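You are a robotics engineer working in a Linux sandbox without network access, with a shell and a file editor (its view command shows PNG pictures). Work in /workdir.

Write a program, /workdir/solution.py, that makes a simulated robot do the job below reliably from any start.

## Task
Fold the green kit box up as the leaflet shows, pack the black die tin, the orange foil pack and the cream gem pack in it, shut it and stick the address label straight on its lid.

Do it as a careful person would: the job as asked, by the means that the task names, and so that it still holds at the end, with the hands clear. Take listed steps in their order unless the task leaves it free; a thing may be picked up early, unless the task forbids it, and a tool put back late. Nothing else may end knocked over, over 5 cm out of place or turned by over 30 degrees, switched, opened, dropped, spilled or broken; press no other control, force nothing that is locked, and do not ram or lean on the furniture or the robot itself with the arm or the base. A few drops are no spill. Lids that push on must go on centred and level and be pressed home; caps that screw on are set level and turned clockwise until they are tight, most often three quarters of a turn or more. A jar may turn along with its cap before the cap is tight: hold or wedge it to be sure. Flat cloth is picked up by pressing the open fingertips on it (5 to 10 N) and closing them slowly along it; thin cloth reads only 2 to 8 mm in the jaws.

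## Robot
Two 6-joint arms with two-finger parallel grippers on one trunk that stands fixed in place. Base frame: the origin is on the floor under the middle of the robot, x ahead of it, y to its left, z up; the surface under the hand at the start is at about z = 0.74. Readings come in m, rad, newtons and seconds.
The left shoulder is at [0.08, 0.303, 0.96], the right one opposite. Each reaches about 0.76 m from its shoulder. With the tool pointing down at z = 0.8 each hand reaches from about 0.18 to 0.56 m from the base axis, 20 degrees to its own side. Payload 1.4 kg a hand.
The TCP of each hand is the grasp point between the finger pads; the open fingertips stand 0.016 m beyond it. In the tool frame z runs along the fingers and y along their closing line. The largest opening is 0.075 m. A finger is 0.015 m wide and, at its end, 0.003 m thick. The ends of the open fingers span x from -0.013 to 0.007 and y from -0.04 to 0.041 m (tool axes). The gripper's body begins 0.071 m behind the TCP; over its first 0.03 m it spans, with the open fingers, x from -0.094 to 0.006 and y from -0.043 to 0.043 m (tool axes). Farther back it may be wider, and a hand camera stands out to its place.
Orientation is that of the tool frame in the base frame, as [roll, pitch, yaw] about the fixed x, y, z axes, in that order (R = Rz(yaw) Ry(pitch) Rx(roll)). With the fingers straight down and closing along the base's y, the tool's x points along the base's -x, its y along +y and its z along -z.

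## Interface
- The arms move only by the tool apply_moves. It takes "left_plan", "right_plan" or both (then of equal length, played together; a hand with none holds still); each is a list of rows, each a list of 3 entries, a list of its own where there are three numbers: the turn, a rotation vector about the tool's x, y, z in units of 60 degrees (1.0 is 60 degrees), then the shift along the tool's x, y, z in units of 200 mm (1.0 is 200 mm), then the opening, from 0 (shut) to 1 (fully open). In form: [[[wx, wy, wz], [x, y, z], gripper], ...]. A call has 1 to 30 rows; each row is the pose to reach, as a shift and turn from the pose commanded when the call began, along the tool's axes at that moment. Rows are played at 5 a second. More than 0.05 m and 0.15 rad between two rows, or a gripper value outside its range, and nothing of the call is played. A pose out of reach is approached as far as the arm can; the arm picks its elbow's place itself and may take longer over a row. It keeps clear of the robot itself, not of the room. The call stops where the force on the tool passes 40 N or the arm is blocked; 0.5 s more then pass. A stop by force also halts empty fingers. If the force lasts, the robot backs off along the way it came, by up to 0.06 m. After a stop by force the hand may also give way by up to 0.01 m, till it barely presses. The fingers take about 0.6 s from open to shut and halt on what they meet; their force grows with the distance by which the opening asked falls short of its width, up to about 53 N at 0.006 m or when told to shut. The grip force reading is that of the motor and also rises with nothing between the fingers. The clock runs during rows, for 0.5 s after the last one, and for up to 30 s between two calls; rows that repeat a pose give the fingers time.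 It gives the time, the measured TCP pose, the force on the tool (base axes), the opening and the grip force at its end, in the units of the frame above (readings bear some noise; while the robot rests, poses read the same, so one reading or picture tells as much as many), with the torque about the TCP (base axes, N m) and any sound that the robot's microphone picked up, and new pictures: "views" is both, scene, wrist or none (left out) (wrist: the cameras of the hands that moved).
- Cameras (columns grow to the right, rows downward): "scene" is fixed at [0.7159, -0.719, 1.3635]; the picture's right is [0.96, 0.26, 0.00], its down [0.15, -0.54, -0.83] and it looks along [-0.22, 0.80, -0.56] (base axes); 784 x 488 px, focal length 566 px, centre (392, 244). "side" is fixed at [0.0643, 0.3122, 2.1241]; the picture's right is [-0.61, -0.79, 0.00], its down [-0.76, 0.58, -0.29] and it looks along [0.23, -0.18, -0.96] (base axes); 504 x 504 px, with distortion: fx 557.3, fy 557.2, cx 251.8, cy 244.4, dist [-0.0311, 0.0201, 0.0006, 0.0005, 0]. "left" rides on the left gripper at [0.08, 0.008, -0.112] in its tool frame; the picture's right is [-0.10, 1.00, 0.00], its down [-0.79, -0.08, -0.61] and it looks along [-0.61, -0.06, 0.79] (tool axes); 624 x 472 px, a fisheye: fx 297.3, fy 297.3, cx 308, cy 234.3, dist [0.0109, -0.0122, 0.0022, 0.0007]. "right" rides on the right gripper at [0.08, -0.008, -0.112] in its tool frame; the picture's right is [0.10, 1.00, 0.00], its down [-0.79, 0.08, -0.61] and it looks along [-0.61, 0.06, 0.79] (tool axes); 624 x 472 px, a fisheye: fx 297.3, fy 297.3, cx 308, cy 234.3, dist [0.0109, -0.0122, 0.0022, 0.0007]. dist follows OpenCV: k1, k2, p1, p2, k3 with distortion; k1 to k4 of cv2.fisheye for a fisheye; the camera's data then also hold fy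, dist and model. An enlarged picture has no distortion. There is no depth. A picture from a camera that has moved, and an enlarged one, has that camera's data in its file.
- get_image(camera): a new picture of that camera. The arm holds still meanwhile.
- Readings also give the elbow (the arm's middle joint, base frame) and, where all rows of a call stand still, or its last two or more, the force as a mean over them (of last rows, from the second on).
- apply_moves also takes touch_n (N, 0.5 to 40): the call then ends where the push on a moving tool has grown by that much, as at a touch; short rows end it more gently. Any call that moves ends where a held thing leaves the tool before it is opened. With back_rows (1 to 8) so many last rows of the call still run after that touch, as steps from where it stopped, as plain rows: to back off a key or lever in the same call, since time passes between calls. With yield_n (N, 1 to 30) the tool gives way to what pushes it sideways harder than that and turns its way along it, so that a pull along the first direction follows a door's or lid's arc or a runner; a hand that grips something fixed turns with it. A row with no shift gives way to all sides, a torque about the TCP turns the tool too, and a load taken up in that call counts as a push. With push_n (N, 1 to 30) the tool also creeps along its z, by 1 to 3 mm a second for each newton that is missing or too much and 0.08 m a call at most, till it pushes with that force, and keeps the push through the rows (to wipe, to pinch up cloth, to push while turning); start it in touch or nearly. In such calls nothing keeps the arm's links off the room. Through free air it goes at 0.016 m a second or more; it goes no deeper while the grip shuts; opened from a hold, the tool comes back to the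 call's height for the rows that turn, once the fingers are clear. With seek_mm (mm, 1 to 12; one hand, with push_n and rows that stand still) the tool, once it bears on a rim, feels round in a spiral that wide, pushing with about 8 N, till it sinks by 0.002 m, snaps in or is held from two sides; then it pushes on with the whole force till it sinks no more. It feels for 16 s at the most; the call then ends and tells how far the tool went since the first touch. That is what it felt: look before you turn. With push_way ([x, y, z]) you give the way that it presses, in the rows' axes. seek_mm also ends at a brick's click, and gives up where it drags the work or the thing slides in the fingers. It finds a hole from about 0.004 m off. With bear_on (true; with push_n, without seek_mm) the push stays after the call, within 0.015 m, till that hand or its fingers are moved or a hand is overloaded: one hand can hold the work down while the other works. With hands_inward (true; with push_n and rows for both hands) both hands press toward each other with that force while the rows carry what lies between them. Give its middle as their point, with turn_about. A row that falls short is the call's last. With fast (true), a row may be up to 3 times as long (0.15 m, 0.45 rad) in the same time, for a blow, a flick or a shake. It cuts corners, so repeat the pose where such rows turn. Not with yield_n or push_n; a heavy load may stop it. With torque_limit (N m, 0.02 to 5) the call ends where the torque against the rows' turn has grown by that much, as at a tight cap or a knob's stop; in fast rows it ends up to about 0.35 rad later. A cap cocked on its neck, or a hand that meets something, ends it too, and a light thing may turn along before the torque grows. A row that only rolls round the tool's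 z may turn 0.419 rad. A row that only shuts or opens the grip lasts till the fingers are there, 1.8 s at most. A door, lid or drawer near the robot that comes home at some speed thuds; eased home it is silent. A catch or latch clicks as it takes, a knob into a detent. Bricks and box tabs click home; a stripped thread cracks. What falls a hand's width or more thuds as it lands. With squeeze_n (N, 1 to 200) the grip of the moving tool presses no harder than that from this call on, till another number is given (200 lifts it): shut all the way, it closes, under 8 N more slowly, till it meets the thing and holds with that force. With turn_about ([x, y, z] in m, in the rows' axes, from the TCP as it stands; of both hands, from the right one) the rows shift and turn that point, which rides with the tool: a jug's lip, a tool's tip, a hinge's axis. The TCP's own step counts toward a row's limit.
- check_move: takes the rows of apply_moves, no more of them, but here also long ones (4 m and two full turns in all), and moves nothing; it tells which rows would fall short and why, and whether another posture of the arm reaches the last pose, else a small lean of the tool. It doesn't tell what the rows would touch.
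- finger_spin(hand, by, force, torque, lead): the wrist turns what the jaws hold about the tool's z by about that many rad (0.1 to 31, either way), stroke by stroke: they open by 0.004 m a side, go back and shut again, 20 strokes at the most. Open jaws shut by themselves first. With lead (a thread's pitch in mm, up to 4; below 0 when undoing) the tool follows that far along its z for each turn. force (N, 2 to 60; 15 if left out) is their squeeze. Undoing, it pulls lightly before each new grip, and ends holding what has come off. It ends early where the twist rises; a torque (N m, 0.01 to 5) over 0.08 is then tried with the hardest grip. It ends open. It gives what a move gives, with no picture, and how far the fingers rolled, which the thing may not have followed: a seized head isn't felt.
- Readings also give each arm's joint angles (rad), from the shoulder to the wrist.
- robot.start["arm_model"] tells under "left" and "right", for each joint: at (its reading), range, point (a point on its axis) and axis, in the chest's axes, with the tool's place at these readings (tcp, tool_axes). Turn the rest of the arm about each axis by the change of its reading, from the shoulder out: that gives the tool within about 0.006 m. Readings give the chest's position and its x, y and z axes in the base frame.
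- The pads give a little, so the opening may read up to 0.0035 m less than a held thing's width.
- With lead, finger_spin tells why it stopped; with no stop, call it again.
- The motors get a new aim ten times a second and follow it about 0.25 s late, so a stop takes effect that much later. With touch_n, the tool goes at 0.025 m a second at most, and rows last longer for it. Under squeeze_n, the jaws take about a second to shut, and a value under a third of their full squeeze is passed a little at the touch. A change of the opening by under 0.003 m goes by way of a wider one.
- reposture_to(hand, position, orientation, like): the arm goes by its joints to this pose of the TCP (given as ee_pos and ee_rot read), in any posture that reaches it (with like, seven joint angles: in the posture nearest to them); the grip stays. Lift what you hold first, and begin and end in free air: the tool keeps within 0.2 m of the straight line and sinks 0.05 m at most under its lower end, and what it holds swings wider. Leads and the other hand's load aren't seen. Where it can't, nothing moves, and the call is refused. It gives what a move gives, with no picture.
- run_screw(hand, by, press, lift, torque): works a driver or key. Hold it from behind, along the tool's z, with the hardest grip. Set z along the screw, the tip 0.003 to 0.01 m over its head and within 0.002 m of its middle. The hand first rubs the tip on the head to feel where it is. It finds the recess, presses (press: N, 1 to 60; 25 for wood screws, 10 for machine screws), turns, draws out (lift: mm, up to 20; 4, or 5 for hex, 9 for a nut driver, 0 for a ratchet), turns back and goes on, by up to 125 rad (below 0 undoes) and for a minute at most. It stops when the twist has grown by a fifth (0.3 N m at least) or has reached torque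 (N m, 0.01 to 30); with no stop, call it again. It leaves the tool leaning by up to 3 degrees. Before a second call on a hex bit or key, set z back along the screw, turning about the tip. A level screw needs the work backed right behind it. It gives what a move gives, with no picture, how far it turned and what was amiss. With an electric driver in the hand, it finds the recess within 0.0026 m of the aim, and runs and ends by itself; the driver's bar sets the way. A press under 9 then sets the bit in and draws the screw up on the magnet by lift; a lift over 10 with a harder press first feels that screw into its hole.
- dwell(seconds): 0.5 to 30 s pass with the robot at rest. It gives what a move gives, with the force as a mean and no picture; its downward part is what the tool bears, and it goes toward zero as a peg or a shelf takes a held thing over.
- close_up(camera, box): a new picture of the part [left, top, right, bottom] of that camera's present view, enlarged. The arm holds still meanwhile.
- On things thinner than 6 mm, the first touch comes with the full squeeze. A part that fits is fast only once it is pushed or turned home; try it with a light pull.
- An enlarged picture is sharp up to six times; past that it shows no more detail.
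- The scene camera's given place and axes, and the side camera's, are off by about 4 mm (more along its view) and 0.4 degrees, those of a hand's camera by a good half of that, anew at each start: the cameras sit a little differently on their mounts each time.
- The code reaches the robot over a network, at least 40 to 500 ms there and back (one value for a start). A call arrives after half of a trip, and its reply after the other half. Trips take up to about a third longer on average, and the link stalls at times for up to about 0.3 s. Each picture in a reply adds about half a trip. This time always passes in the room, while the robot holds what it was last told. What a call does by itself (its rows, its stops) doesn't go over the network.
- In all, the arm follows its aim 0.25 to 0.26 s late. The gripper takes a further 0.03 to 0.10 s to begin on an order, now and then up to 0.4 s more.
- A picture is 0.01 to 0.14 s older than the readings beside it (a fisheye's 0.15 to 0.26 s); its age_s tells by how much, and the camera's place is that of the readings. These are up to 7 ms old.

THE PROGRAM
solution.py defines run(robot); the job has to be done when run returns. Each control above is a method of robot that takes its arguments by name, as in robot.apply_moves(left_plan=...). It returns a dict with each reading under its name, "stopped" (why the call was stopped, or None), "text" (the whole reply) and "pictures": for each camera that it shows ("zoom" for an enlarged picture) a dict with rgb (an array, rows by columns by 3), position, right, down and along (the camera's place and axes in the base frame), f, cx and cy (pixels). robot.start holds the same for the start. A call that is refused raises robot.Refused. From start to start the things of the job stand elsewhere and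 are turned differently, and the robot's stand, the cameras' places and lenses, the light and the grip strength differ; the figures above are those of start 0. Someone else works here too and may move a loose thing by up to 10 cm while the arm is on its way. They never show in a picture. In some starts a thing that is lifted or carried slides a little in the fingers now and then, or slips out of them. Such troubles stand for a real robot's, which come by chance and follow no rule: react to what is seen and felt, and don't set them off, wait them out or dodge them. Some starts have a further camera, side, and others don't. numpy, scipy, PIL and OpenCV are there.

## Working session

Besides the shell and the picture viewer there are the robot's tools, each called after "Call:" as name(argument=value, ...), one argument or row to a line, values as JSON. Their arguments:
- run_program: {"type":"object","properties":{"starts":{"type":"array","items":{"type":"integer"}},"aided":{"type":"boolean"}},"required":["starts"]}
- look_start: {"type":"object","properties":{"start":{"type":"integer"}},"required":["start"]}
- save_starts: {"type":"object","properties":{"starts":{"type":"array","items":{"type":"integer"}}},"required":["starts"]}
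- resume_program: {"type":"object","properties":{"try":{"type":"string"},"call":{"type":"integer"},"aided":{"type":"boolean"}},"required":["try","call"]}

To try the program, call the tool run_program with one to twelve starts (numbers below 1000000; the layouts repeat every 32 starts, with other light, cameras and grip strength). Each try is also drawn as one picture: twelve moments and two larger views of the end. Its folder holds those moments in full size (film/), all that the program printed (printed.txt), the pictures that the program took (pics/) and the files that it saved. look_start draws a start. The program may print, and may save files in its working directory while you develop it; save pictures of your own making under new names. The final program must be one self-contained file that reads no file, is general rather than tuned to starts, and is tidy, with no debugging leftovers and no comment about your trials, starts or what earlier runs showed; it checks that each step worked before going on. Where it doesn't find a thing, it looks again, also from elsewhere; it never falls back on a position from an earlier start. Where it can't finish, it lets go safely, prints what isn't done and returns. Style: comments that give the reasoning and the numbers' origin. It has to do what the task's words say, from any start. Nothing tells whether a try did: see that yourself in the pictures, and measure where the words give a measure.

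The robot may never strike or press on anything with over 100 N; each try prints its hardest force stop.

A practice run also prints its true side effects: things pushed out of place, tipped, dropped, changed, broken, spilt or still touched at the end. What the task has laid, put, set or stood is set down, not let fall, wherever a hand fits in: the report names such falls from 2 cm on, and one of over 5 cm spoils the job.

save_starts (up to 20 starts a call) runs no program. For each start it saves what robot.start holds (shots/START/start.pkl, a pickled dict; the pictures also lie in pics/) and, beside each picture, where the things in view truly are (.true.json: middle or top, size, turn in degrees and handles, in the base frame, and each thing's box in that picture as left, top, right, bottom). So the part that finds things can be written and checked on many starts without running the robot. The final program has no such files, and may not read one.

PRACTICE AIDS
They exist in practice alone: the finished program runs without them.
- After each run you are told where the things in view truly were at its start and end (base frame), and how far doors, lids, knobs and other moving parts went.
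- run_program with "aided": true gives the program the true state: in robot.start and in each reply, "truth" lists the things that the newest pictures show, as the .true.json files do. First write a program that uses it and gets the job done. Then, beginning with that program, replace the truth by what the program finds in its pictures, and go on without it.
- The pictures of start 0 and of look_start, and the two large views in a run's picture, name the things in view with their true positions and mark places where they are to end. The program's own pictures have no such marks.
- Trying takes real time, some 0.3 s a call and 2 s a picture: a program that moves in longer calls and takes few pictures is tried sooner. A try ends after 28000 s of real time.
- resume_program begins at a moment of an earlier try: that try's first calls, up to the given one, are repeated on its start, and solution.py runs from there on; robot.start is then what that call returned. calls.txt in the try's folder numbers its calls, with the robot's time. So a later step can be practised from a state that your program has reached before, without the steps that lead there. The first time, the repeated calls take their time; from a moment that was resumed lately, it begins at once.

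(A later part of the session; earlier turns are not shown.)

Call:
run_program(
  starts=[25,26,27,31,16,57,58,59,9,50,129,13],
  aided=true,
)

```text
start 25: the program ran to its end; ended at 939 s after 535 calls; force stops 0; side effects: none; picture: runs/104_start25/film.png
truly, at the start (base frame, m): green kit box middle [0.538, -0.037, 0.741], turned 134.0 degrees; black die tin middle [0.41, 0.268, 0.757], turned 128.0 degrees; green kit box inside top [0.535, -0.04, 0.743], turned 134.0 degrees; orange foil pack middle [0.489, 0.321, 0.758], turned 124.0 degrees; cream gem pack middle [0.563, 0.371, 0.757], turned 120.0 degrees; address label middle [0.514, -0.469, 0.815], turned -108.0 degrees; green kit box right inner wall middle [0.393, 0.113, 0.741], turned to 0.0 degrees (shut 90.0, open 0.0); green kit box right wall top middle [0.419, 0.086, 0.741], turned to 0.0 degrees (shut 90.0, open 0.0); green kit box right outer wall middle [0.446, 0.059, 0.741], turned to 0.0 degrees (shut 90.0, open 0.0); green kit box right lid wing middle [0.322, -0.088, 0.741], turned to 0.0 degrees (shut 90.0, open 0.0); green kit box right back ear middle [0.385, -0.015, 0.741], turned to 0.0 degrees (shut 90.0, open 0.0); green kit box right front ear middle [0.521, 0.117, 0.741], turned to -0.0 degrees (shut 90.0, open 0.0); green kit box lid middle [0.401, -0.169, 0.741], turned to 0.0 degrees (shut 90.0, open 0.0); green kit box tuck flap middle [0.335, -0.232, 0.741], turned to -0.0 degrees (shut 90.0, open 0.0); green kit box back wall middle [0.469, -0.104, 0.741], turned to -0.0 degrees (shut 90.0, open 0.0); kit goods board middle [0.489, 0.321, 0.744], turned 124.0 degrees
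truly, at the end (base frame, m): green kit box middle [0.385, -0.029, 0.741], turned -89.0 degrees; black die tin middle [0.364, -0.059, 0.751], turned 93.0 degrees; green kit box inside top [0.389, -0.029, 0.743], turned -89.0 degrees; orange foil pack middle [0.425, -0.051, 0.752], turned 89.0 degrees; cream gem pack middle [0.375, 0.02, 0.751], turned 2.0 degrees; address label middle [0.392, -0.026, 0.81], turned 1.0 degrees; green kit box left wall top middle [0.384, 0.066, 0.811], turned to 88.2 degrees (shut 90.0, open 0.0); green kit box right wall top middle [0.385, -0.124, 0.811], turned to 89.0 degrees (shut 90.0, open 0.0); green kit box left front ear middle [0.35, 0.066, 0.775], turned to 89.5 degrees (shut 90.0, open 0.0); green kit box left outer wall middle [0.384, 0.07, 0.776], turned to 89.6 degrees (shut 90.0, open 0.0); green kit box right front ear middle [0.352, -0.124, 0.775], turned to 89.5 degrees (shut 90.0, open 0.0); green kit box right outer wall middle [0.386, -0.127, 0.776], turned to 89.6 degrees (shut 90.0, open 0.0); green kit box left inner wall middle [0.384, 0.063, 0.777], turned to 91.2 degrees (shut 90.0, open 0.0); green kit box left lid wing middle [0.393, 0.059, 0.782], turned to 89.2 degrees (shut 90.0, open 0.0); green kit box right inner wall middle [0.385, -0.12, 0.777], turned to 90.4 degrees (shut 90.0, open 0.0); green kit box right lid wing middle [0.394, -0.116, 0.782], turned to 90.3 degrees (shut 90.0, open 0.0)
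truly, parts that move: green kit box right inner wall turns from 90 (shut) to 0 (open) degrees: 0 at the start, -0.1 to 139.5 on the way, 90.4 at the end; green kit box right wall top turns from 90 (shut) to 0 (open) degrees: 0 at the start, -1.3 to 90 on the way, 89 at the end; green kit box right outer wall turns from 90 (shut) to 0 (open) degrees: 0 at the start, -0.1 to 90.4 on the way, 89.6 at the end; green kit box right lid wing turns from 90 (shut) to 0 (open) degrees: 0 at the start, 0 to 157.5 on the way, 90.3 at the end; green kit box right back ear turns from 90 (shut) to 0 (open) degrees: 0 at the start, 0 to 150.4 on the way, 89.5 at the end; green kit box right front ear turns from 90 (shut) to 0 (open) degrees: -0 at the start, -58.7 to 166.7 on the way, 89.5 at the end; green kit box lid turns from 90 (shut) to 0 (open) degrees: 0 at the start, -5.5 to 97.9 on the way, 97.9 at the end; green kit box tuck flap turns from 90 (shut) to 0 (open) degrees: -0 at the start, -0.1 to 118.3 on the way, 81.1 at the end

start 26: the program ran to its end; ended at 824 s after 558 calls; force stops 0; side effects: none; picture: runs/104_start26/film.png
truly, at the start (base frame, m): green kit box middle [0.461, 0.064, 0.741], turned -145.0 degrees; black die tin middle [0.356, 0.381, 0.757], turned 123.0 degrees; green kit box inside top [0.464, 0.061, 0.743], turned -145.0 degrees; orange foil pack middle [0.44, 0.427, 0.758], turned 119.0 degrees; cream gem pack middle [0.519, 0.47, 0.757], turned 115.0 degrees; address label middle [0.463, -0.3, 0.815], turned -75.0 degrees; kit goods board middle [0.44, 0.427, 0.744], turned 119.0 degrees; green kit box front wall middle [0.407, 0.143, 0.741], turned to 0.0 degrees (shut 90.0, open 0.0); label feeder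 middle [0.5, -0.29, 0.777], turned -75.0 degrees; green kit box left front ear middle [0.508, 0.212, 0.741], turned to -0.0 degrees (shut 90.0, open 0.0); green kit box right front ear middle [0.307, 0.072, 0.741], turned to -0.0 degrees (shut 90.0, open 0.0); green kit box right lid wing middle [0.478, -0.157, 0.741], turned to 0.0 degrees (shut 90.0, open 0.0); green kit box left outer wall middle [0.571, 0.14, 0.741], turned to 0.0 degrees (shut 90.0, open 0.0); green kit box left wall top middle [0.602, 0.161, 0.741], turned to 0.0 degrees (shut 90.0, open 0.0); green kit box right back ear middle [0.415, -0.084, 0.741], turned to 0.0 degrees (shut 90.0, open 0.0); green kit box right outer wall middle [0.352, -0.012, 0.741], turned to 0.0 degrees (shut 90.0, open 0.0)
truly, at the end (base frame, m): green kit box middle [0.409, 0.016, 0.741], turned -88.0 degrees; black die tin middle [0.388, -0.009, 0.751], turned -87.0 degrees; green kit box inside top [0.413, 0.016, 0.743], turned -88.0 degrees; orange foil pack middle [0.45, -0.003, 0.752], turned -91.0 degrees; cream gem pack middle [0.392, 0.066, 0.751], turned 4.0 degrees; address label middle [0.416, 0.018, 0.81], turned 1.0 degrees; green kit box left wall top middle [0.406, 0.112, 0.811], turned to 89.7 degrees (shut 90.0, open 0.0); green kit box right wall top middle [0.412, -0.079, 0.811], turned to 89.3 degrees (shut 90.0, open 0.0); green kit box left outer wall middle [0.406, 0.115, 0.776], turned to 89.6 degrees (shut 90.0, open 0.0); green kit box left front ear middle [0.373, 0.11, 0.775], turned to 89.5 degrees (shut 90.0, open 0.0); green kit box right front ear middle [0.378, -0.08, 0.775], turned to 89.5 degrees (shut 90.0, open 0.0); green kit box right outer wall middle [0.412, -0.082, 0.776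], turned to 89.6 degrees (shut 90.0, open 0.0); green kit box left inner wall middle [0.406, 0.108, 0.777], turned to 89.7 degrees (shut 90.0, open 0.0); green kit box left lid wing middle [0.414, 0.104, 0.782], turned to 89.2 degrees (shut 90.0, open 0.0); green kit box right inner wall middle [0.412, -0.075, 0.777], turned to 90.1 degrees (shut 90.0, open 0.0); green kit box right lid wing middle [0.419, -0.071, 0.782], turned to 89.2 degrees (shut 90.0, open 0.0)
truly, parts that move: green kit box front wall turns from 90 (shut) to 0 (open) degrees: 0 at the start, 0 to 147.4 on the way, 90.3 at the end; green kit box left front ear turns from 90 (shut) to 0 (open) degrees: -0 at the start, -28.8 to 167.5 on the way, 89.5 at the end; green kit box right front ear turns from 90 (shut) to 0 (open) degrees: -0 at the start, -28.8 to 162.8 on the way, 89.5 at the end; green kit box right lid wing turns from 90 (shut) to 0 (open) degrees: 0 at the start, 0 to 153.7 on the way, 89.2 at the end; green kit box left outer wall turns from 90 (shut) to 0 (open) degrees: 0 at the start, -0.1 to 90.4 on the way, 89.6 at the end; green kit box left wall top turns from 90 (shut) to 0 (open) degrees: 0 at the start, -1.1 to 90.8 on the way, 89.7 at the end; green kit box right back ear turns from 90 (shut) to 0 (open) degrees: 0 at the start, 0 to 149.1 on the way, 89.5 at the end; green kit box right outer wall turns from 90 (shut) to 0 (open) degrees: 0 at the start, -0.1 to 90.4 on the way, 89.6 at the end

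start 27: the program ran to its end; ended at 238 s after 165 calls; force stops 8, the hardest at 49 N; side effects: none; picture: runs/104_start27/film.png
truly, at the start (base frame, m): green kit box middle [0.395, 0.016, 0.741], turned -54.0 degrees; black die tin middle [0.398, 0.33, 0.757], turned -179.0 degrees; green kit box inside top [0.399, 0.019, 0.743], turned -54.0 degrees; orange foil pack middle [0.404, 0.425, 0.758], turned 177.0 degrees; cream gem pack middle [0.409, 0.515, 0.757], turned 173.0 degrees; address label middle [0.424, -0.272, 0.815], turned -115.0 degrees; green kit box left back ear middle [0.399, 0.171, 0.741], turned to 0.0 degrees (shut 90.0, open 0.0); label feeder middle [0.459, -0.288, 0.777], turned -115.0 degrees; green kit box left inner wall middle [0.272, 0.184, 0.741], turned to 0.0 degrees (shut 90.0, open 0.0); green kit box left lid wing middle [0.482, 0.22, 0.741], turned to 0.0 degrees (shut 90.0, open 0.0); kit goods board middle [0.404, 0.425, 0.744], turned 177.0 degrees; green kit box left wall top middle [0.294, 0.154, 0.741], turned to 0.0 degrees (shut 90.0, open 0.0); green kit box left outer wall middle [0.317, 0.123, 0.741], turned to 0.0 degrees (shut 90.0, open 0.0); green kit box back wall middle [0.473, 0.073, 0.741], turned to -0.0 degrees (shut 90.0, open 0.0); green kit box lid middle [0.549, 0.129, 0.741], turned to 0.0 degrees (shut 90.0, open 0.0); green kit box right front ear middle [0.392, -0.139, 0.741], turned to -0.0 degrees (shut 90.0, open 0.0)
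truly, at the end (base frame, m): green kit box middle [0.393, 0.036, 0.742], turned -90.0 degrees; black die tin middle [0.403, 0.337, 0.757], turned -178.0 degrees; green kit box inside top [0.397, 0.036, 0.743], turned -90.0 degrees; orange foil pack middle [0.407, 0.431, 0.758], turned 178.0 degrees; cream gem pack middle [0.411, 0.521, 0.757], turned 174.0 degrees; address label middle [0.424, -0.272, 0.815], turned -115.0 degrees; green kit box right inner wall middle [0.394, -0.172, 0.742], turned to 0.1 degrees (shut 90.0, open 0.0); green kit box left inner wall middle [0.393, 0.244, 0.742], turned to 0.2 degrees (shut 90.0, open 0.0); green kit box right wall top middle [0.394, -0.135, 0.742], turned to 0.6 degrees (shut 90.0, open 0.0); green kit box left wall top middle [0.393, 0.207, 0.742], turned to 0.3 degrees (shut 90.0, open 0.0); green kit box left outer wall middle [0.393, 0.169, 0.741], turned to -0.0 degrees (shut 90.0, open 0.0); green kit box right outer wall middle [0.394, -0.097, 0.741], turned to -0.0 degrees (shut 90.0, open 0.0); green kit box left front ear middle [0.298, 0.158, 0.742], turned to 0.1 degrees (shut 90.0, open 0.0); green kit box right front ear middle [0.299, -0.087, 0.742], turned to 0.2 degrees (shut 90.0, open 0.0); label feeder middle [0.459, -0.288, 0.777], turned -115.0 degrees; green kit box right back ear middle [0.489, -0.086, 0.742], turned to 0.2 degrees (shut 90.0, open 0.0)
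truly, parts that move: green kit box left back ear turns from 90 (shut) to 0 (open) degrees: 0 at the start, 0 to 0.2 on the way, 0.2 at the end; green kit box left inner wall turns from 90 (shut) to 0 (open) degrees: 0 at the start, -0.1 to 0.3 on the way, 0.2 at the end; green kit box left lid wing turns from 90 (shut) to 0 (open) degrees: 0 at the start, 0 to 0.2 on the way, 0.2 at the end; green kit box left wall top turns from 90 (shut) to 0 (open) degrees: 0 at the start, 0 to 0.4 on the way, 0.3 at the end; green kit box left outer wall turns from 90 (shut) to 0 (open) degrees: 0 at the start, 0 to 0.1 on the way, -0 at the end; green kit box back wall turns from 90 (shut) to 0 (open) degrees: -0 at the start, -0 to -0 on the way, 0 at the end; green kit box lid turns from 90 (shut) to 0 (open) degrees: 0 at the start, 0 to 0 on the way, 0 at the end; green kit box right front ear turns from 90 (shut) to 0 (open) degrees: -0 at the start, -0 to 0.2 on the way, 0.2 at the end

start 31: the program ran to its end; ended at 404 s after 247 calls; force stops 0; side effects: kit box right side is still touched; picture: runs/104_start31/film.png
truly, at the start (base frame, m): green kit box middle [0.481, -0.025, 0.741], turned 158.0 degrees; black die tin middle [0.535, 0.248, 0.757], turned -89.0 degrees; green kit box inside top [0.479, -0.029, 0.743], turned 158.0 degrees; orange foil pack middle [0.44, 0.253, 0.758], turned -93.0 degrees; cream gem pack middle [0.351, 0.257, 0.757], turned -97.0 degrees; address label middle [0.415, -0.465, 0.815], turned -76.0 degrees; green kit box right front ear middle [0.402, 0.108, 0.741], turned to -0.0 degrees (shut 90.0, open 0.0); kit goods board middle [0.44, 0.253, 0.744], turned -93.0 degrees; green kit box right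 inner wall middle [0.287, 0.052, 0.741], turned to 0.0 degrees (shut 90.0, open 0.0); green kit box right wall top middle [0.322, 0.038, 0.741], turned to 0.0 degrees (shut 90.0, open 0.0); green kit box right outer wall middle [0.357, 0.024, 0.741], turned to 0.0 degrees (shut 90.0, open 0.0); label feeder middle [0.452, -0.456, 0.777], turned -76.0 degrees; green kit box front wall middle [0.516, 0.064, 0.741], turned to 0.0 degrees (shut 90.0, open 0.0); green kit box tuck flap middle [0.376, -0.287, 0.741], turned to -0.0 degrees (shut 90.0, open 0.0); green kit box right back ear middle [0.332, -0.068, 0.741], turned to 0.0 degrees (shut 90.0, open 0.0); green kit box lid middle [0.41, -0.202, 0.741], turned to 0.0 degrees (shut 90.0, open 0.0)
truly, at the end (base frame, m): green kit box middle [0.357, -0.059, 0.741], turned -92.0 degrees; black die tin middle [0.535, 0.248, 0.757], turned -89.0 degrees; green kit box inside top [0.361, -0.059, 0.743], turned -92.0 degrees; orange foil pack middle [0.44, 0.253, 0.758], turned -93.0 degrees; cream gem pack middle [0.351, 0.257, 0.757], turned -97.0 degrees; address label middle [0.415, -0.465, 0.815], turned -76.0 degrees; green kit box right outer wall middle [0.352, -0.192, 0.741], turned to -0.1 degrees (shut 90.0, open 0.0); green kit box right wall top middle [0.351, -0.23, 0.741], turned to 0.9 degrees (shut 90.0, open 0.0); green kit box right front ear middle [0.318, -0.155, 0.776], turned to 84.4 degrees (shut 90.0, open 0.0); green kit box right inner wall middle [0.349, -0.266, 0.75], turned to 13.3 degrees (shut 90.0, open 0.0); green kit box right back ear middle [0.432, -0.158, 0.781], turned to 87.2 degrees (shut 90.0, open 0.0); green kit box left front ear middle [0.325, 0.039, 0.776], turned to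 85.4 degrees (shut 90.0, open 0.0); green kit box left inner wall middle [0.365, 0.148, 0.75], turned to 15.0 degrees (shut 90.0, open 0.0); green kit box left wall top middle [0.363, 0.112, 0.742], turned to -0.7 degrees (shut 90.0, open 0.0); green kit box left outer wall middle [0.362, 0.074, 0.742], turned to 0.1 degrees (shut 90.0, open 0.0); green kit box front wall middle [0.294, -0.057, 0.776], turned to 87.4 degrees (shut 90.0, open 0.0)
truly, parts that move: green kit box right front ear turns from 90 (shut) to 0 (open) degrees: -0 at the start, -54.6 to 166.6 on the way, 84.4 at the end; green kit box right inner wall turns from 90 (shut) to 0 (open) degrees: 0 at the start, 0 to 38.6 on the way, 13.3 at the end; green kit box right wall top turns from 90 (shut) to 0 (open) degrees: 0 at the start, 0 to 5.6 on the way, 0.9 at the end; green kit box right outer wall turns from 90 (shut) to 0 (open) degrees: 0 at the start, -0.2 to 0.2 on the way, -0.1 at the end; green kit box front wall turns from 90 (shut) to 0 (open) degrees: 0 at the start, 0 to 153.9 on the way, 87.4 at the end; green kit box tuck flap turns from 90 (shut) to 0 (open) degrees: -0 at the start, -0 to -0 on the way, 0 at the end; green kit box right back ear turns from 90 (shut) to 0 (open) degrees: 0 at the start, 0 to 153 on the way, 87.2 at the end; green kit box lid turns from 90 (shut) to 0 (open) degrees: 0 at the start, -0.2 to 0.1 on the way, -0.2 at the end

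start 16: the program ran to its end; ended at 846 s after 571 calls; force stops 1, the hardest at 42 N; side effects: none; picture: runs/104_start16/film.png
truly, at the start (base frame, m): green kit box middle [0.45, 0.116, 0.741], turned 163.0 degrees; black die tin middle [0.313, 0.606, 0.757], turned 56.0 degrees; green kit box inside top [0.448, 0.112, 0.743], turned 163.0 degrees; orange foil pack middle [0.388, 0.548, 0.758], turned 53.0 degrees; cream gem pack middle [0.46, 0.493, 0.757], turned 49.0 degrees; address label middle [0.34, -0.242, 0.815], turned -125.0 degrees; green kit box right lid wing middle [0.287, -0.035, 0.741], turned to 0.0 degrees (shut 90.0, open 0.0); green kit box right back ear middle [0.305, 0.06, 0.741], turned to 0.0 degrees (shut 90.0, open 0.0); green kit box lid middle [0.395, -0.067, 0.741], turned to 0.0 degrees (shut 90.0, open 0.0); green kit box back wall middle [0.422, 0.024, 0.741], turned to -0.0 degrees (shut 90.0, open 0.0); green kit box right front ear middle [0.359, 0.242, 0.741], turned to -0.0 degrees (shut 90.0, open 0.0); green kit box right outer wall middle [0.322, 0.154, 0.741], turned to 0.0 degrees (shut 90.0, open 0.0); green kit box right wall top middle [0.286, 0.165, 0.741], turned to 0.0 degrees (shut 90.0, open 0.0); green kit box tuck flap middle [0.369, -0.153, 0.741], turned to -0.0 degrees (shut 90.0, open 0.0); green kit box right inner wall middle [0.25, 0.175, 0.741], turned to 0.0 degrees (shut 90.0, open 0.0); kit goods board middle [0.388, 0.548, 0.744], turned 53.0 degrees
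truly, at the end (base frame, m): green kit box middle [0.428, 0.016, 0.741], turned -93.0 degrees; black die tin middle [0.412, -0.004, 0.751], turned -112.0 degrees; green kit box inside top [0.432, 0.016, 0.743], turned -93.0 degrees; orange foil pack middle [0.469, -0.004, 0.752], turned -94.0 degrees; cream gem pack middle [0.42, 0.075, 0.751], turned 176.0 degrees; address label middle [0.34, -0.241, 0.815], turned -125.0 degrees; label feeder middle [0.372, -0.263, 0.777], turned -125.0 degrees; green kit box right wall top middle [0.422, -0.079, 0.811], turned to 89.3 degrees (shut 90.0, open 0.0); green kit box right lid wing middle [0.504, -0.101, 0.869], turned to 0.4 degrees (shut 90.0, open 0.0); green kit box left wall top middle [0.433, 0.111, 0.811], turned to 85.8 degrees (shut 90.0, open 0.0); green kit box left front ear middle [0.399, 0.113, 0.775], turned to 89.5 degrees (shut 90.0, open 0.0); green kit box left lid wing middle [0.494, 0.11, 0.874], turned to 65.5 degrees (shut 90.0, open 0.0); green kit box right outer wall middle [0.422, -0.082, 0.776], turned to 89.6 degrees (shut 90.0, open 0.0); green kit box left outer wall middle [0.434, 0.115, 0.776], turned to 89.6 degrees (shut 90.0, open 0.0); green kit box right inner wall middle [0.422, -0.075, 0.777], turned to 90.1 degrees (shut 90.0, open 0.0); green kit box left inner wall middle [0.433, 0.108, 0.777], turned to 93.6 degrees (shut 90.0, open 0.0)
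truly, parts that move: green kit box right lid wing turns from 90 (shut) to 0 (open) degrees: 0 at the start, 0 to 0.5 on the way, 0.4 at the end; green kit box right back ear turns from 90 (shut) to 0 (open) degrees: 0 at the start, 0 to 156 on the way, 89.6 at the end; green kit box lid turns from 90 (shut) to 0 (open) degrees: 0 at the start, -21.3 to 5.9 on the way, -21.3 at the end; green kit box back wall turns from 90 (shut) to 0 (open) degrees: -0 at the start, -0.2 to 86.4 on the way, 84.2 at the end; green kit box right front ear turns from 90 (shut) to 0 (open) degrees: -0 at the start, -48.2 to 161.5 on the way, 89.5 at the end; green kit box right outer wall turns from 90 (shut) to 0 (open) degrees: 0 at the start, -0.1 to 90.4 on the way, 89.6 at the end; green kit box right wall top turns from 90 (shut) to 0 (open) degrees: 0 at the start, -1.1 to 91.2 on the way, 89.3 at the end; green kit box tuck flap turns from 90 (shut) to 0 (open) degrees: -0 at the start, -0.4 to 110.6 on the way, 63.4 at the end

start 57: the program ran to its end; ended at 600 s after 351 calls; force stops 0; side effects: kit box left back ear is still touched; picture: runs/104_start57/film.png
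truly, at the start (base frame, m): green kit box middle [0.538, -0.037, 0.741], turned 134.0 degrees; black die tin middle [0.41, 0.268, 0.757], turned 128.0 degrees; green kit box inside top [0.535, -0.04, 0.743], turned 134.0 degrees; orange foil pack middle [0.489, 0.321, 0.758], turned 124.0 degrees; cream gem pack middle [0.563, 0.371, 0.757], turned 120.0 degrees; address label middle [0.514, -0.469, 0.815], turned -108.0 degrees; green kit box right lid wing middle [0.322, -0.088, 0.741], turned to 0.0 degrees (shut 90.0, open 0.0); green kit box right back ear middle [0.385, -0.015, 0.741], turned to 0.0 degrees (shut 90.0, open 0.0); green kit box lid middle [0.401, -0.169, 0.741], turned to 0.0 degrees (shut 90.0, open 0.0); green kit box back wall middle [0.469, -0.104, 0.741], turned to -0.0 degrees (shut 90.0, open 0.0); green kit box tuck flap middle [0.335, -0.232, 0.741], turned to -0.0 degrees (shut 90.0, open 0.0); green kit box right outer wall middle [0.446, 0.059, 0.741], turned to 0.0 degrees (shut 90.0, open 0.0); green kit box right wall top middle [0.419, 0.086, 0.741], turned to 0.0 degrees (shut 90.0, open 0.0); green kit box right inner wall middle [0.393, 0.113, 0.741], turned to 0.0 degrees (shut 90.0, open 0.0); green kit box left lid wing middle [0.479, -0.251, 0.741], turned to 0.0 degrees (shut 90.0, open 0.0); green kit box left back ear middle [0.555, -0.191, 0.741], turned to 0.0 degrees (shut 90.0, open 0.0)
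truly, at the end (base frame, m): green kit box middle [0.382, -0.07, 0.742], turned -97.0 degrees; black die tin middle [0.41, 0.268, 0.757], turned 128.0 degrees; green kit box inside top [0.386, -0.071, 0.743], turned -97.0 degrees; orange foil pack middle [0.489, 0.321, 0.758], turned 124.0 degrees; cream gem pack middle [0.563, 0.371, 0.757], turned 120.0 degrees; address label middle [0.514, -0.469, 0.815], turned -108.0 degrees; green kit box left back ear middle [0.429, 0.019, 0.777], turned to 92.4 degrees (shut 90.0, open 0.0); green kit box left front ear middle [0.357, 0.031, 0.776], turned to 85.3 degrees (shut 90.0, open 0.0); green kit box left outer wall middle [0.397, 0.062, 0.742], turned to 0.8 degrees (shut 90.0, open 0.0); green kit box left wall top middle [0.402, 0.1, 0.742], turned to -0.9 degrees (shut 90.0, open 0.0); green kit box left lid wing middle [0.467, 0.034, 0.87], turned to 0.4 degrees (shut 90.0, open 0.0); green kit box back wall middle [0.446, -0.077, 0.776], turned to 85.0 degrees (shut 90.0, open 0.0); green kit box right wall top middle [0.365, -0.211, 0.8], turned to 31.2 degrees (shut 90.0, open 0.0); green kit box right inner wall middle [0.369, -0.18, 0.818], turned to 72.2 degrees (shut 90.0, open 0.0); green kit box left inner wall middle [0.406, 0.136, 0.75], turned to 14.5 degrees (shut 90.0, open 0.0); green kit box front wall middle [0.319, -0.063, 0.776], turned to 86.4 degrees (shut 90.0, open 0.0)
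truly, parts that move: green kit box right lid wing turns from 90 (shut) to 0 (open) degrees: 0 at the start, 0 to 0.5 on the way, 0.4 at the end; green kit box right back ear turns from 90 (shut) to 0 (open) degrees: 0 at the start, 0 to 151.5 on the way, 86.9 at the end; green kit box lid turns from 90 (shut) to 0 (open) degrees: 0 at the start, -0.4 to 0.1 on the way, -0.4 at the end; green kit box back wall turns from 90 (shut) to 0 (open) degrees: -0 at the start, -0.1 to 85.1 on the way, 85 at the end; green kit box tuck flap turns from 90 (shut) to 0 (open) degrees: -0 at the start, -0 to -0 on the way, 0 at the end; green kit box right outer wall turns from 90 (shut) to 0 (open) degrees: 0 at the start, -0.1 to 90.4 on the way, 51.5 at the end; green kit box right wall top turns from 90 (shut) to 0 (open) degrees: 0 at the start, -0.8 to 59 on the way, 31.2 at the end; green kit box right inner wall turns from 90 (shut) to 0 (open) degrees: 0 at the start, 0 to 135 on the way, 72.2 at the end

start 58: the program ran to its end; ended at 803 s after 516 calls; force stops 0; side effects: none; picture: runs/104_start58/film.png
truly, at the start (base frame, m): green kit box middle [0.461, 0.064, 0.741], turned -145.0 degrees; black die tin middle [0.356, 0.381, 0.757], turned 123.0 degrees; green kit box inside top [0.464, 0.061, 0.743], turned -145.0 degrees; orange foil pack middle [0.44, 0.427, 0.758], turned 119.0 degrees; cream gem pack middle [0.519, 0.47, 0.757], turned 115.0 degrees; address label middle [0.463, -0.3, 0.815], turned -75.0 degrees; label feeder middle [0.5, -0.29, 0.777], turned -75.0 degrees; green kit box right lid wing middle [0.478, -0.157, 0.741], turned to 0.0 degrees (shut 90.0, open 0.0); kit goods board middle [0.44, 0.427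, 0.744], turned 119.0 degrees; green kit box right back ear middle [0.415, -0.084, 0.741], turned to 0.0 degrees (shut 90.0, open 0.0); green kit box right inner wall middle [0.29, -0.055, 0.741], turned to 0.0 degrees (shut 90.0, open 0.0); green kit box right wall top middle [0.321, -0.033, 0.741], turned to 0.0 degrees (shut 90.0, open 0.0); green kit box right outer wall middle [0.352, -0.012, 0.741], turned to 0.0 degrees (shut 90.0, open 0.0); green kit box tuck flap middle [0.622, -0.167, 0.741], turned to -0.0 degrees (shut 90.0, open 0.0)
truly, at the end (base frame, m): green kit box middle [0.4, 0.009, 0.741], turned -91.0 degrees; black die tin middle [0.376, -0.018, 0.751], turned -90.0 degrees; green kit box inside top [0.404, 0.009, 0.743], turned -91.0 degrees; orange foil pack middle [0.438, -0.012, 0.752], turned -92.0 degrees; cream gem pack middle [0.387, 0.06, 0.751], turned 1.0 degrees; address label middle [0.408, 0.01, 0.81], turned -2.0 degrees; green kit box left wall top middle [0.402, 0.104, 0.811], turned to 89.4 degrees (shut 90.0, open 0.0); green kit box right wall top middle [0.398, -0.086, 0.811], turned to 89.1 degrees (shut 90.0, open 0.0); green kit box left front ear middle [0.368, 0.105, 0.775], turned to 89.5 degrees (shut 90.0, open 0.0); green kit box left outer wall middle [0.402, 0.107, 0.776], turned to 89.6 degrees (shut 90.0, open 0.0); green kit box right outer wall middle [0.398, -0.09, 0.776], turned to 89.6 degrees (shut 90.0, open 0.0); green kit box right front ear middle [0.365, -0.086, 0.775], turned to 89.5 degrees (shut 90.0, open 0.0); green kit box left inner wall middle [0.402, 0.1, 0.777], turned to 90.0 degrees (shut 90.0, open 0.0); green kit box left lid wing middle [0.41, 0.096, 0.782], turned to 89.2 degrees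 (shut 90.0, open 0.0); green kit box right inner wall middle [0.398, -0.082, 0.777], turned to 90.3 degrees (shut 90.0, open 0.0); green kit box right lid wing middle [0.407, -0.079, 0.782], turned to 89.2 degrees (shut 90.0, open 0.0)
truly, parts that move: green kit box right lid wing turns from 90 (shut) to 0 (open) degrees: 0 at the start, 0 to 156.1 on the way, 89.2 at the end; green kit box right back ear turns from 90 (shut) to 0 (open) degrees: 0 at the start, 0 to 152.4 on the way, 89.5 at the end; green kit box right inner wall turns from 90 (shut) to 0 (open) degrees: 0 at the start, 0 to 137.1 on the way, 90.3 at the end; green kit box right wall top turns from 90 (shut) to 0 (open) degrees: 0 at the start, -1.3 to 89.7 on the way, 89.1 at the end; green kit box right outer wall turns from 90 (shut) to 0 (open) degrees: 0 at the start, -0.1 to 90.4 on the way, 89.6 at the end; green kit box tuck flap turns from 90 (shut) to 0 (open) degrees: -0 at the start, -0.4 to 120 on the way, 81.2 at the end; green kit box front wall turns from 90 (shut) to 0 (open) degrees: 0 at the start, 0 to 146.5 on the way, 90.4 at the end; green kit box right front ear turns from 90 (shut) to 0 (open) degrees: -0 at the start, -27.6 to 165.6 on the way, 89.5 at the end

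start 59: the program ran to its end; ended at 158 s after 137 calls; force stops 9, the hardest at 62 N; side effects: none; picture: runs/104_start59/film.png
truly, at the start (base frame, m): green kit box middle [0.395, 0.016, 0.741], turned -54.0 degrees; black die tin middle [0.398, 0.33, 0.757], turned -179.0 degrees; green kit box inside top [0.399, 0.019, 0.743], turned -54.0 degrees; orange foil pack middle [0.404, 0.425, 0.758], turned 177.0 degrees; cream gem pack middle [0.409, 0.515, 0.757], turned 173.0 degrees; address label middle [0.424, -0.272, 0.815], turned -115.0 degrees; kit goods board middle [0.404, 0.425, 0.744], turned 177.0 degrees; label feeder middle [0.459, -0.288, 0.777], turned -115.0 degrees; green kit box left inner wall middle [0.272, 0.184, 0.741], turned to 0.0 degrees (shut 90.0, open 0.0); green kit box left back ear middle [0.399, 0.171, 0.741], turned to 0.0 degrees (shut 90.0, open 0.0); green kit box left wall top middle [0.294, 0.154, 0.741], turned to 0.0 degrees (shut 90.0, open 0.0); green kit box left lid wing middle [0.482, 0.22, 0.741], turned to 0.0 degrees (shut 90.0, open 0.0); green kit box left outer wall middle [0.317, 0.123, 0.741], turned to 0.0 degrees (shut 90.0, open 0.0); green kit box right front ear middle [0.392, -0.139, 0.741], turned to -0.0 degrees (shut 90.0, open 0.0); green kit box left front ear middle [0.246, 0.059, 0.741], turned to -0.0 degrees (shut 90.0, open 0.0); green kit box right inner wall middle [0.519, -0.151, 0.741], turned to 0.0 degrees (shut 90.0, open 0.0)
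truly, at the end (base frame, m): green kit box middle [0.393, 0.03, 0.741], turned -88.0 degrees; black die tin middle [0.4, 0.334, 0.757], turned -179.0 degrees; green kit box inside top [0.397, 0.031, 0.743], turned -88.0 degrees; orange foil pack middle [0.405, 0.428, 0.758], turned 177.0 degrees; cream gem pack middle [0.41, 0.518, 0.757], turned 173.0 degrees; address label middle [0.424, -0.272, 0.815], turned -115.0 degrees; green kit box left inner wall middle [0.386, 0.238, 0.742], turned to 0.1 degrees (shut 90.0, open 0.0); green kit box right inner wall middle [0.401, -0.178, 0.742], turned to 0.4 degrees (shut 90.0, open 0.0); green kit box left wall top middle [0.387, 0.201, 0.742], turned to 0.4 degrees (shut 90.0, open 0.0); green kit box right wall top middle [0.4, -0.14, 0.742], turned to 0.4 degrees (shut 90.0, open 0.0); green kit box left outer wall middle [0.389, 0.163, 0.742], turned to 0.0 degrees (shut 90.0, open 0.0); green kit box right outer wall middle [0.398, -0.103, 0.742], turned to 0.0 degrees (shut 90.0, open 0.0); green kit box right front ear middle [0.303, -0.095, 0.742], turned to 0.2 degrees (shut 90.0, open 0.0); green kit box left front ear middle [0.294, 0.149, 0.742], turned to 0.1 degrees (shut 90.0, open 0.0); label feeder middle [0.459, -0.288, 0.777], turned -115.0 degrees; green kit box left back ear middle [0.484, 0.156, 0.742], turned to 0.1 degrees (shut 90.0, open 0.0)
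truly, parts that move: green kit box left inner wall turns from 90 (shut) to 0 (open) degrees: 0 at the start, 0 to 0.1 on the way, 0.1 at the end; green kit box left back ear turns from 90 (shut) to 0 (open) degrees: 0 at the start, 0 to 0.1 on the way, 0.1 at the end; green kit box left wall top turns from 90 (shut) to 0 (open) degrees: 0 at the start, 0 to 0.4 on the way, 0.4 at the end; green kit box left lid wing turns from 90 (shut) to 0 (open) degrees: 0 at the start, 0 to 0.1 on the way, 0.1 at the end; green kit box left outer wall turns from 90 (shut) to 0 (open) degrees: 0 at the start, 0 to 0.1 on the way, 0 at the end; green kit box right front ear turns from 90 (shut) to 0 (open) degrees: -0 at the start, -0 to 0.2 on the way, 0.2 at the end; green kit box left front ear turns from 90 (shut) to 0 (open) degrees: -0 at the start, -0 to 0.1 on the way, 0.1 at the end; green kit box right inner wall turns from 90 (shut) to 0 (open) degrees: 0 at the start, 0 to 0.4 on the way, 0.4 at the end

start 9: the program ran to its end; ended at 868 s after 587 calls; force stops 0; side effects: none; picture: runs/104_start9/film.png
truly, at the start (base frame, m): green kit box middle [0.337, 0.019, 0.741], turned -55.0 degrees; black die tin middle [0.322, 0.524, 0.757], turned 5.0 degrees; green kit box inside top [0.34, 0.021, 0.743], turned -55.0 degrees; orange foil pack middle [0.325, 0.429, 0.758], turned 2.0 degrees; cream gem pack middle [0.328, 0.339, 0.757], turned -2.0 degrees; address label middle [0.374, -0.312, 0.815], turned -90.0 degrees; green kit box front wall middle [0.258, -0.036, 0.741], turned to 0.0 degrees (shut 90.0, open 0.0); green kit box left front ear middle [0.189, 0.066, 0.741], turned to -0.0 degrees (shut 90.0, open 0.0); kit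 goods board middle [0.325, 0.429, 0.744], turned 2.0 degrees; green kit box left outer wall middle [0.261, 0.128, 0.741], turned to -0.0 degrees (shut 90.0, open 0.0); green kit box right front ear middle [0.329, -0.136, 0.741], turned to -0.0 degrees (shut 90.0, open 0.0); green kit box left inner wall middle [0.218, 0.19, 0.741], turned to 0.0 degrees (shut 90.0, open 0.0); green kit box left back ear middle [0.345, 0.174, 0.741], turned to 0.0 degrees (shut 90.0, open 0.0); green kit box left wall top middle [0.24, 0.159, 0.741], turned to 0.0 degrees (shut 90.0, open 0.0); green kit box right outer wall middle [0.413, -0.09, 0.741], turned to 0.0 degrees (shut 90.0, open 0.0); green kit box back wall middle [0.416, 0.074, 0.741], turned to -0.0 degrees (shut 90.0, open 0.0)
truly, at the end (base frame, m): green kit box middle [0.408, 0.011, 0.741], turned -91.0 degrees; black die tin middle [0.387, -0.017, 0.751], turned -90.0 degrees; green kit box inside top [0.412, 0.01, 0.743], turned -91.0 degrees; orange foil pack middle [0.448, -0.009, 0.752], turned -93.0 degrees; address label middle [0.415, 0.012, 0.81], turned -1.0 degrees; green kit box left wall top middle [0.41, 0.106, 0.811], turned to 88.0 degrees (shut 90.0, open 0.0); green kit box right wall top middle [0.406, -0.085, 0.811], turned to 88.7 degrees (shut 90.0, open 0.0); green kit box left outer wall middle [0.41, 0.109, 0.776], turned to 89.6 degrees (shut 90.0, open 0.0); green kit box left front ear middle [0.376, 0.106, 0.775], turned to 89.5 degrees (shut 90.0, open 0.0); green kit box right outer wall middle [0.406, -0.088, 0.776], turned to 89.6 degrees (shut 90.0, open 0.0); green kit box left inner wall middle [0.41, 0.102, 0.777], turned to 91.4 degrees (shut 90.0, open 0.0); green kit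 box right inner wall middle [0.406, -0.081, 0.777], turned to 90.7 degrees (shut 90.0, open 0.0); green kit box left lid wing middle [0.419, 0.098, 0.782], turned to 89.2 degrees (shut 90.0, open 0.0); label feeder middle [0.412, -0.312, 0.777], turned -90.0 degrees; green kit box right lid wing middle [0.415, -0.077, 0.782], turned to 89.2 degrees (shut 90.0, open 0.0); green kit box left back ear middle [0.447, 0.105, 0.777], turned to 89.5 degrees (shut 90.0, open 0.0)
truly, parts that move: green kit box front wall turns from 90 (shut) to 0 (open) degrees: 0 at the start, 0 to 152.4 on the way, 90 at the end; green kit box left front ear turns from 90 (shut) to 0 (open) degrees: -0 at the start, -49.3 to 166.3 on the way, 89.5 at the end; green kit box left outer wall turns from 90 (shut) to 0 (open) degrees: -0 at the start, -0.1 to 90.4 on the way, 89.6 at the end; green kit box right front ear turns from 90 (shut) to 0 (open) degrees: -0 at the start, -49.3 to 161.9 on the way, 89.5 at the end; green kit box left inner wall turns from 90 (shut) to 0 (open) degrees: 0 at the start, -0.1 to 137 on the way, 91.4 at the end; green kit box left back ear turns from 90 (shut) to 0 (open) degrees: 0 at the start, 0 to 153.8 on the way, 89.5 at the end; green kit box left wall top turns from 90 (shut) to 0 (open) degrees: 0 at the start, -0.7 to 88.7 on the way, 88 at the end; green kit box right outer wall turns from 90 (shut) to 0 (open) degrees: 0 at the start, -0.1 to 90.4 on the way, 89.6 at the end

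start 50: the program ran to its end; ended at 962 s after 540 calls; force stops 0; side effects: none; picture: runs/104_start50/film.png
truly, at the start (base frame, m): green kit box middle [0.41, 0.061, 0.741], turned -141.0 degrees; black die tin middle [0.44, 0.338, 0.757], turned -147.0 degrees; green kit box inside top [0.412, 0.058, 0.743], turned -141.0 degrees; orange foil pack middle [0.394, 0.421, 0.758], turned -151.0 degrees; cream gem pack middle [0.351, 0.5, 0.757], turned -155.0 degrees; address label middle [0.382, -0.333, 0.815], turned -58.0 degrees; green kit box right outer wall middle [0.306, -0.022, 0.741], turned to 0.0 degrees (shut 90.0, open 0.0); green kit box right wall top middle [0.276, -0.045, 0.741], turned to 0.0 degrees (shut 90.0, open 0.0); green kit box right front ear middle [0.255, 0.059, 0.741], turned to -0.0 degrees (shut 90.0, open 0.0); green kit box right inner wall middle [0.247, -0.069, 0.741], turned to 0.0 degrees (shut 90.0, open 0.0); green kit box front wall middle [0.35, 0.136, 0.741], turned to 0.0 degrees (shut 90.0, open 0.0); green kit box left front ear middle [0.447, 0.211, 0.741], turned to -0.0 degrees (shut 90.0, open 0.0); green kit box right back ear middle [0.373, -0.089, 0.741], turned to 0.0 degrees (shut 90.0, open 0.0); kit goods board middle [0.394, 0.421, 0.744], turned -151.0 degrees; green kit box back wall middle [0.47, -0.014, 0.741], turned to -0.0 degrees (shut 90.0, open 0.0); green kit box right lid wing middle [0.441, -0.159, 0.741], turned to 0.0 degrees (shut 90.0, open 0.0)
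truly, at the end (base frame, m): green kit box middle [0.387, 0.005, 0.741], turned -89.0 degrees; black die tin middle [0.364, -0.021, 0.751], turned 93.0 degrees; orange foil pack middle [0.427, -0.018, 0.752], turned 87.0 degrees; cream gem pack middle [0.371, 0.052, 0.751], turned 2.0 degrees; address label middle [0.396, 0.005, 0.81], turned 1.0 degrees; green kit box left wall top middle [0.386, 0.101, 0.811], turned to 87.9 degrees (shut 90.0, open 0.0); green kit box right wall top middle [0.388, -0.09, 0.811], turned to 88.0 degrees (shut 90.0, open 0.0); green kit box left front ear middle [0.351, 0.1, 0.775], turned to 89.5 degrees (shut 90.0, open 0.0); green kit box left outer wall middle [0.386, 0.104, 0.776], turned to 89.6 degrees (shut 90.0, open 0.0); green kit box right front ear middle [0.354, -0.09, 0.775], turned to 89.5 degrees (shut 90.0, open 0.0); green kit box right outer wall middle [0.388, -0.093, 0.776], turned to 89.6 degrees (shut 90.0, open 0.0); green kit box left inner wall middle [0.386, 0.097, 0.777], turned to 91.5 degrees (shut 90.0, open 0.0); green kit box left lid wing middle [0.395, 0.093, 0.782], turned to 89.9 degrees (shut 90.0, open 0.0); green kit box right inner wall middle [0.388, -0.086, 0.777], turned to 91.4 degrees (shut 90.0, open 0.0); label feeder middle [0.414, -0.313, 0.777], turned -58.0 degrees; green kit box right lid wing middle [0.397, -0.081, 0.782], turned to 91.4 degrees (shut 90.0, open 0.0)
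truly, parts that move: green kit box right outer wall turns from 90 (shut) to 0 (open) degrees: 0 at the start, -0.1 to 90.4 on the way, 89.6 at the end; green kit box right wall top turns from 90 (shut) to 0 (open) degrees: 0 at the start, -0.9 to 90.4 on the way, 88 at the end; green kit box right front ear turns from 90 (shut) to 0 (open) degrees: -0 at the start, -28.4 to 164.3 on the way, 89.5 at the end; green kit box right inner wall turns from 90 (shut) to 0 (open) degrees: 0 at the start, 0 to 138.6 on the way, 91.4 at the end; green kit box front wall turns from 90 (shut) to 0 (open) degrees: 0 at the start, 0 to 147.3 on the way, 88.6 at the end; green kit box left front ear turns from 90 (shut) to 0 (open) degrees: -0 at the start, -28.4 to 167.9 on the way, 89.5 at the end; green kit box right back ear turns from 90 (shut) to 0 (open) degrees: 0 at the start, 0 to 150 on the way, 89.5 at the end; green kit box back wall turns from 90 (shut) to 0 (open) degrees: -0 at the start, -0.1 to 88.5 on the way, 84.3 at the end

start 129: the program ran to its end; ended at 832 s after 523 calls; force stops 0; side effects: none; picture: runs/104_start129/film.png
truly, at the start (base frame, m): green kit box middle [0.524, 0.028, 0.741], turned 134.0 degrees; black die tin middle [0.514, 0.44, 0.757], turned -100.0 degrees; green kit box inside top [0.521, 0.025, 0.743], turned 134.0 degrees; orange foil pack middle [0.422, 0.463, 0.758], turned -104.0 degrees; cream gem pack middle [0.335, 0.485, 0.757], turned -108.0 degrees; address label middle [0.41, -0.299, 0.815], turned -96.0 degrees; label feeder middle [0.448, -0.304, 0.777], turned -96.0 degrees; green kit box tuck flap middle [0.321, -0.166, 0.741], turned to -0.0 degrees (shut 90.0, open 0.0);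 green kit box left lid wing middle [0.464, -0.185, 0.741], turned to 0.0 degrees (shut 90.0, open 0.0); kit goods board middle [0.422, 0.463, 0.744], turned -104.0 degrees; green kit box lid middle [0.386, -0.104, 0.741], turned to 0.0 degrees (shut 90.0, open 0.0); green kit box left back ear middle [0.54, -0.126, 0.741], turned to 0.0 degrees (shut 90.0, open 0.0); green kit box right lid wing middle [0.308, -0.022, 0.741], turned to 0.0 degrees (shut 90.0, open 0.0); green kit box back wall middle [0.454, -0.038, 0.741], turned to -0.0 degrees (shut 90.0, open 0.0)
truly, at the end (base frame, m): green kit box middle [0.397, 0.009, 0.741], turned -92.0 degrees; black die tin middle [0.373, -0.012, 0.751], turned 90.0 degrees; green kit box inside top [0.401, 0.008, 0.743], turned -92.0 degrees; orange foil pack middle [0.436, -0.01, 0.752], turned 84.0 degrees; cream gem pack middle [0.383, 0.063, 0.751], turned -180.0 degrees; address label middle [0.405, 0.01, 0.81], turned -3.0 degrees; green kit box right wall top middle [0.393, -0.087, 0.811], turned to 89.5 degrees (shut 90.0, open 0.0); green kit box left wall top middle [0.401, 0.104, 0.811], turned to 88.6 degrees (shut 90.0, open 0.0); green kit box right outer wall middle [0.393, -0.09, 0.776], turned to 89.6 degrees (shut 90.0, open 0.0); green kit box right front ear middle [0.36, -0.085, 0.774], turned to 89.6 degrees (shut 90.0, open 0.0); green kit box left front ear middle [0.367, 0.105, 0.774], turned to 89.6 degrees (shut 90.0, open 0.0); green kit box left outer wall middle [0.401, 0.107, 0.776], turned to 89.6 degrees (shut 90.0, open 0.0); green kit box right inner wall middle [0.393, -0.083, 0.777], turned to 89.9 degrees (shut 90.0, open 0.0); green kit box right lid wing middle [0.402, -0.079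, 0.782], turned to 89.2 degrees (shut 90.0, open 0.0); green kit box left inner wall middle [0.401, 0.1, 0.777], turned to 90.8 degrees (shut 90.0, open 0.0); green kit box left lid wing middle [0.41, 0.096, 0.782], turned to 89.2 degrees (shut 90.0, open 0.0)
truly, parts that move: green kit box tuck flap turns from 90 (shut) to 0 (open) degrees: -0 at the start, -0.2 to 121.7 on the way, 81.1 at the end; green kit box left lid wing turns from 90 (shut) to 0 (open) degrees: 0 at the start, 0 to 148.6 on the way, 89.2 at the end; green kit box lid turns from 90 (shut) to 0 (open) degrees: 0 at the start, -5.4 to 97.9 on the way, 97.9 at the end; green kit box left back ear turns from 90 (shut) to 0 (open) degrees: 0 at the start, 0 to 150.4 on the way, 89.5 at the end; green kit box right lid wing turns from 90 (shut) to 0 (open) degrees: 0 at the start, 0 to 154.3 on the way, 89.2 at the end; green kit box back wall turns from 90 (shut) to 0 (open) degrees: -0 at the start, -0.1 to 89.8 on the way, 84.3 at the end; green kit box right inner wall turns from 90 (shut) to 0 (open) degrees: 0 at the start, 0 to 139.6 on the way, 89.9 at the end; green kit box right wall top turns from 90 (shut) to 0 (open) degrees: 0 at the start, -0.6 to 90.6 on the way, 89.5 at the end

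start 13: the program ran to its end; ended at 806 s after 510 calls; force stops 0; side effects: none; picture: runs/104_start13/film.png
truly, at the start (base frame, m): green kit box middle [0.301, 0.021, 0.741], turned -123.0 degrees; black die tin middle [0.251, 0.459, 0.757], turned 81.0 degrees; green kit box inside top [0.305, 0.019, 0.743], turned -123.0 degrees; orange foil pack middle [0.343, 0.438, 0.758], turned 77.0 degrees; cream gem pack middle [0.431, 0.418, 0.757], turned 74.0 degrees; address label middle [0.356, -0.331, 0.815], turned -76.0 degrees; label feeder middle [0.393, -0.322, 0.777], turned -76.0 degrees; kit goods board middle [0.343, 0.438, 0.744], turned 77.0 degrees; green kit box right lid wing middle [0.4, -0.177, 0.741], turned to 0.0 degrees (shut 90.0, open 0.0); green kit box left front ear middle [0.289, 0.176, 0.741], turned to -0.0 degrees (shut 90.0, open 0.0); green kit box right back ear middle [0.314, -0.133, 0.741], turned to 0.0 degrees (shut 90.0, open 0.0); green kit box left inner wall middle [0.415, 0.196, 0.741], turned to 0.0 degrees (shut 90.0, open 0.0); green kit box right inner wall middle [0.188, -0.153, 0.741], turned to 0.0 degrees (shut 90.0, open 0.0); green kit box left wall top middle [0.394, 0.164, 0.741], turned to 0.0 degrees (shut 90.0, open 0.0); green kit box left outer wall middle [0.374, 0.133, 0.741], turned to 0.0 degrees (shut 90.0, open 0.0); green kit box right wall top middle [0.208, -0.122, 0.741], turned to 0.0 degrees (shut 90.0, open 0.0)
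truly, at the end (base frame, m): green kit box middle [0.384, 0.016, 0.741], turned -92.0 degrees; black die tin middle [0.363, -0.009, 0.751], turned -90.0 degrees; green kit box inside top [0.388, 0.016, 0.743], turned -92.0 degrees; orange foil pack middle [0.423, -0.004, 0.752], turned -95.0 degrees; cream gem pack middle [0.369, 0.066, 0.751], turned 1.0 degrees; address label middle [0.391, 0.018, 0.81], turned -2.0 degrees; green kit box right wall top middle [0.381, -0.079, 0.811], turned to 89.8 degrees (shut 90.0, open 0.0); green kit box left wall top middle [0.387, 0.111, 0.811], turned to 89.7 degrees (shut 90.0, open 0.0); green kit box left front ear middle [0.353, 0.112, 0.775], turned to 89.5 degrees (shut 90.0, open 0.0); green kit box right outer wall middle [0.381, -0.083, 0.776], turned to 89.6 degrees (shut 90.0, open 0.0); green kit box left outer wall middle [0.387, 0.114, 0.776], turned to 89.6 degrees (shut 90.0, open 0.0); green kit box right front ear middle [0.347, -0.078, 0.775], turned to 89.5 degrees (shut 90.0, open 0.0); green kit box right inner wall middle [0.381, -0.075, 0.777], turned to 89.6 degrees (shut 90.0, open 0.0); green kit box left inner wall middle [0.387, 0.107, 0.777], turned to 89.7 degrees (shut 90.0, open 0.0); green kit box right lid wing middle [0.39, -0.072, 0.782], turned to 89.2 degrees (shut 90.0, open 0.0); green kit box left lid wing middle [0.395, 0.103, 0.782], turned to 89.2 degrees (shut 90.0, open 0.0)
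truly, parts that move: green kit box right lid wing turns from 90 (shut) to 0 (open) degrees: 0 at the start, 0 to 155.1 on the way, 89.2 at the end; green kit box left front ear turns from 90 (shut) to 0 (open) degrees: -0 at the start, -27.9 to 164.8 on the way, 89.5 at the end; green kit box right back ear turns from 90 (shut) to 0 (open) degrees: 0 at the start, 0 to 150 on the way, 89.5 at the end; green kit box left inner wall turns from 90 (shut) to 0 (open) degrees: 0 at the start, 0 to 137.2 on the way, 89.7 at the end; green kit box right inner wall turns from 90 (shut) to 0 (open) degrees: 0 at the start, 0 to 137.4 on the way, 89.6 at the end; green kit box left wall top turns from 90 (shut) to 0 (open) degrees: 0 at the start, -1 to 90.2 on the way, 89.7 at the end; green kit box left outer wall turns from 90 (shut) to 0 (open) degrees: 0 at the start, -0.1 to 90.4 on the way, 89.6 at the end; green kit box right wall top turns from 90 (shut) to 0 (open) degrees: 0 at the start, -1.5 to 90.7 on the way, 89.8 at the end
```

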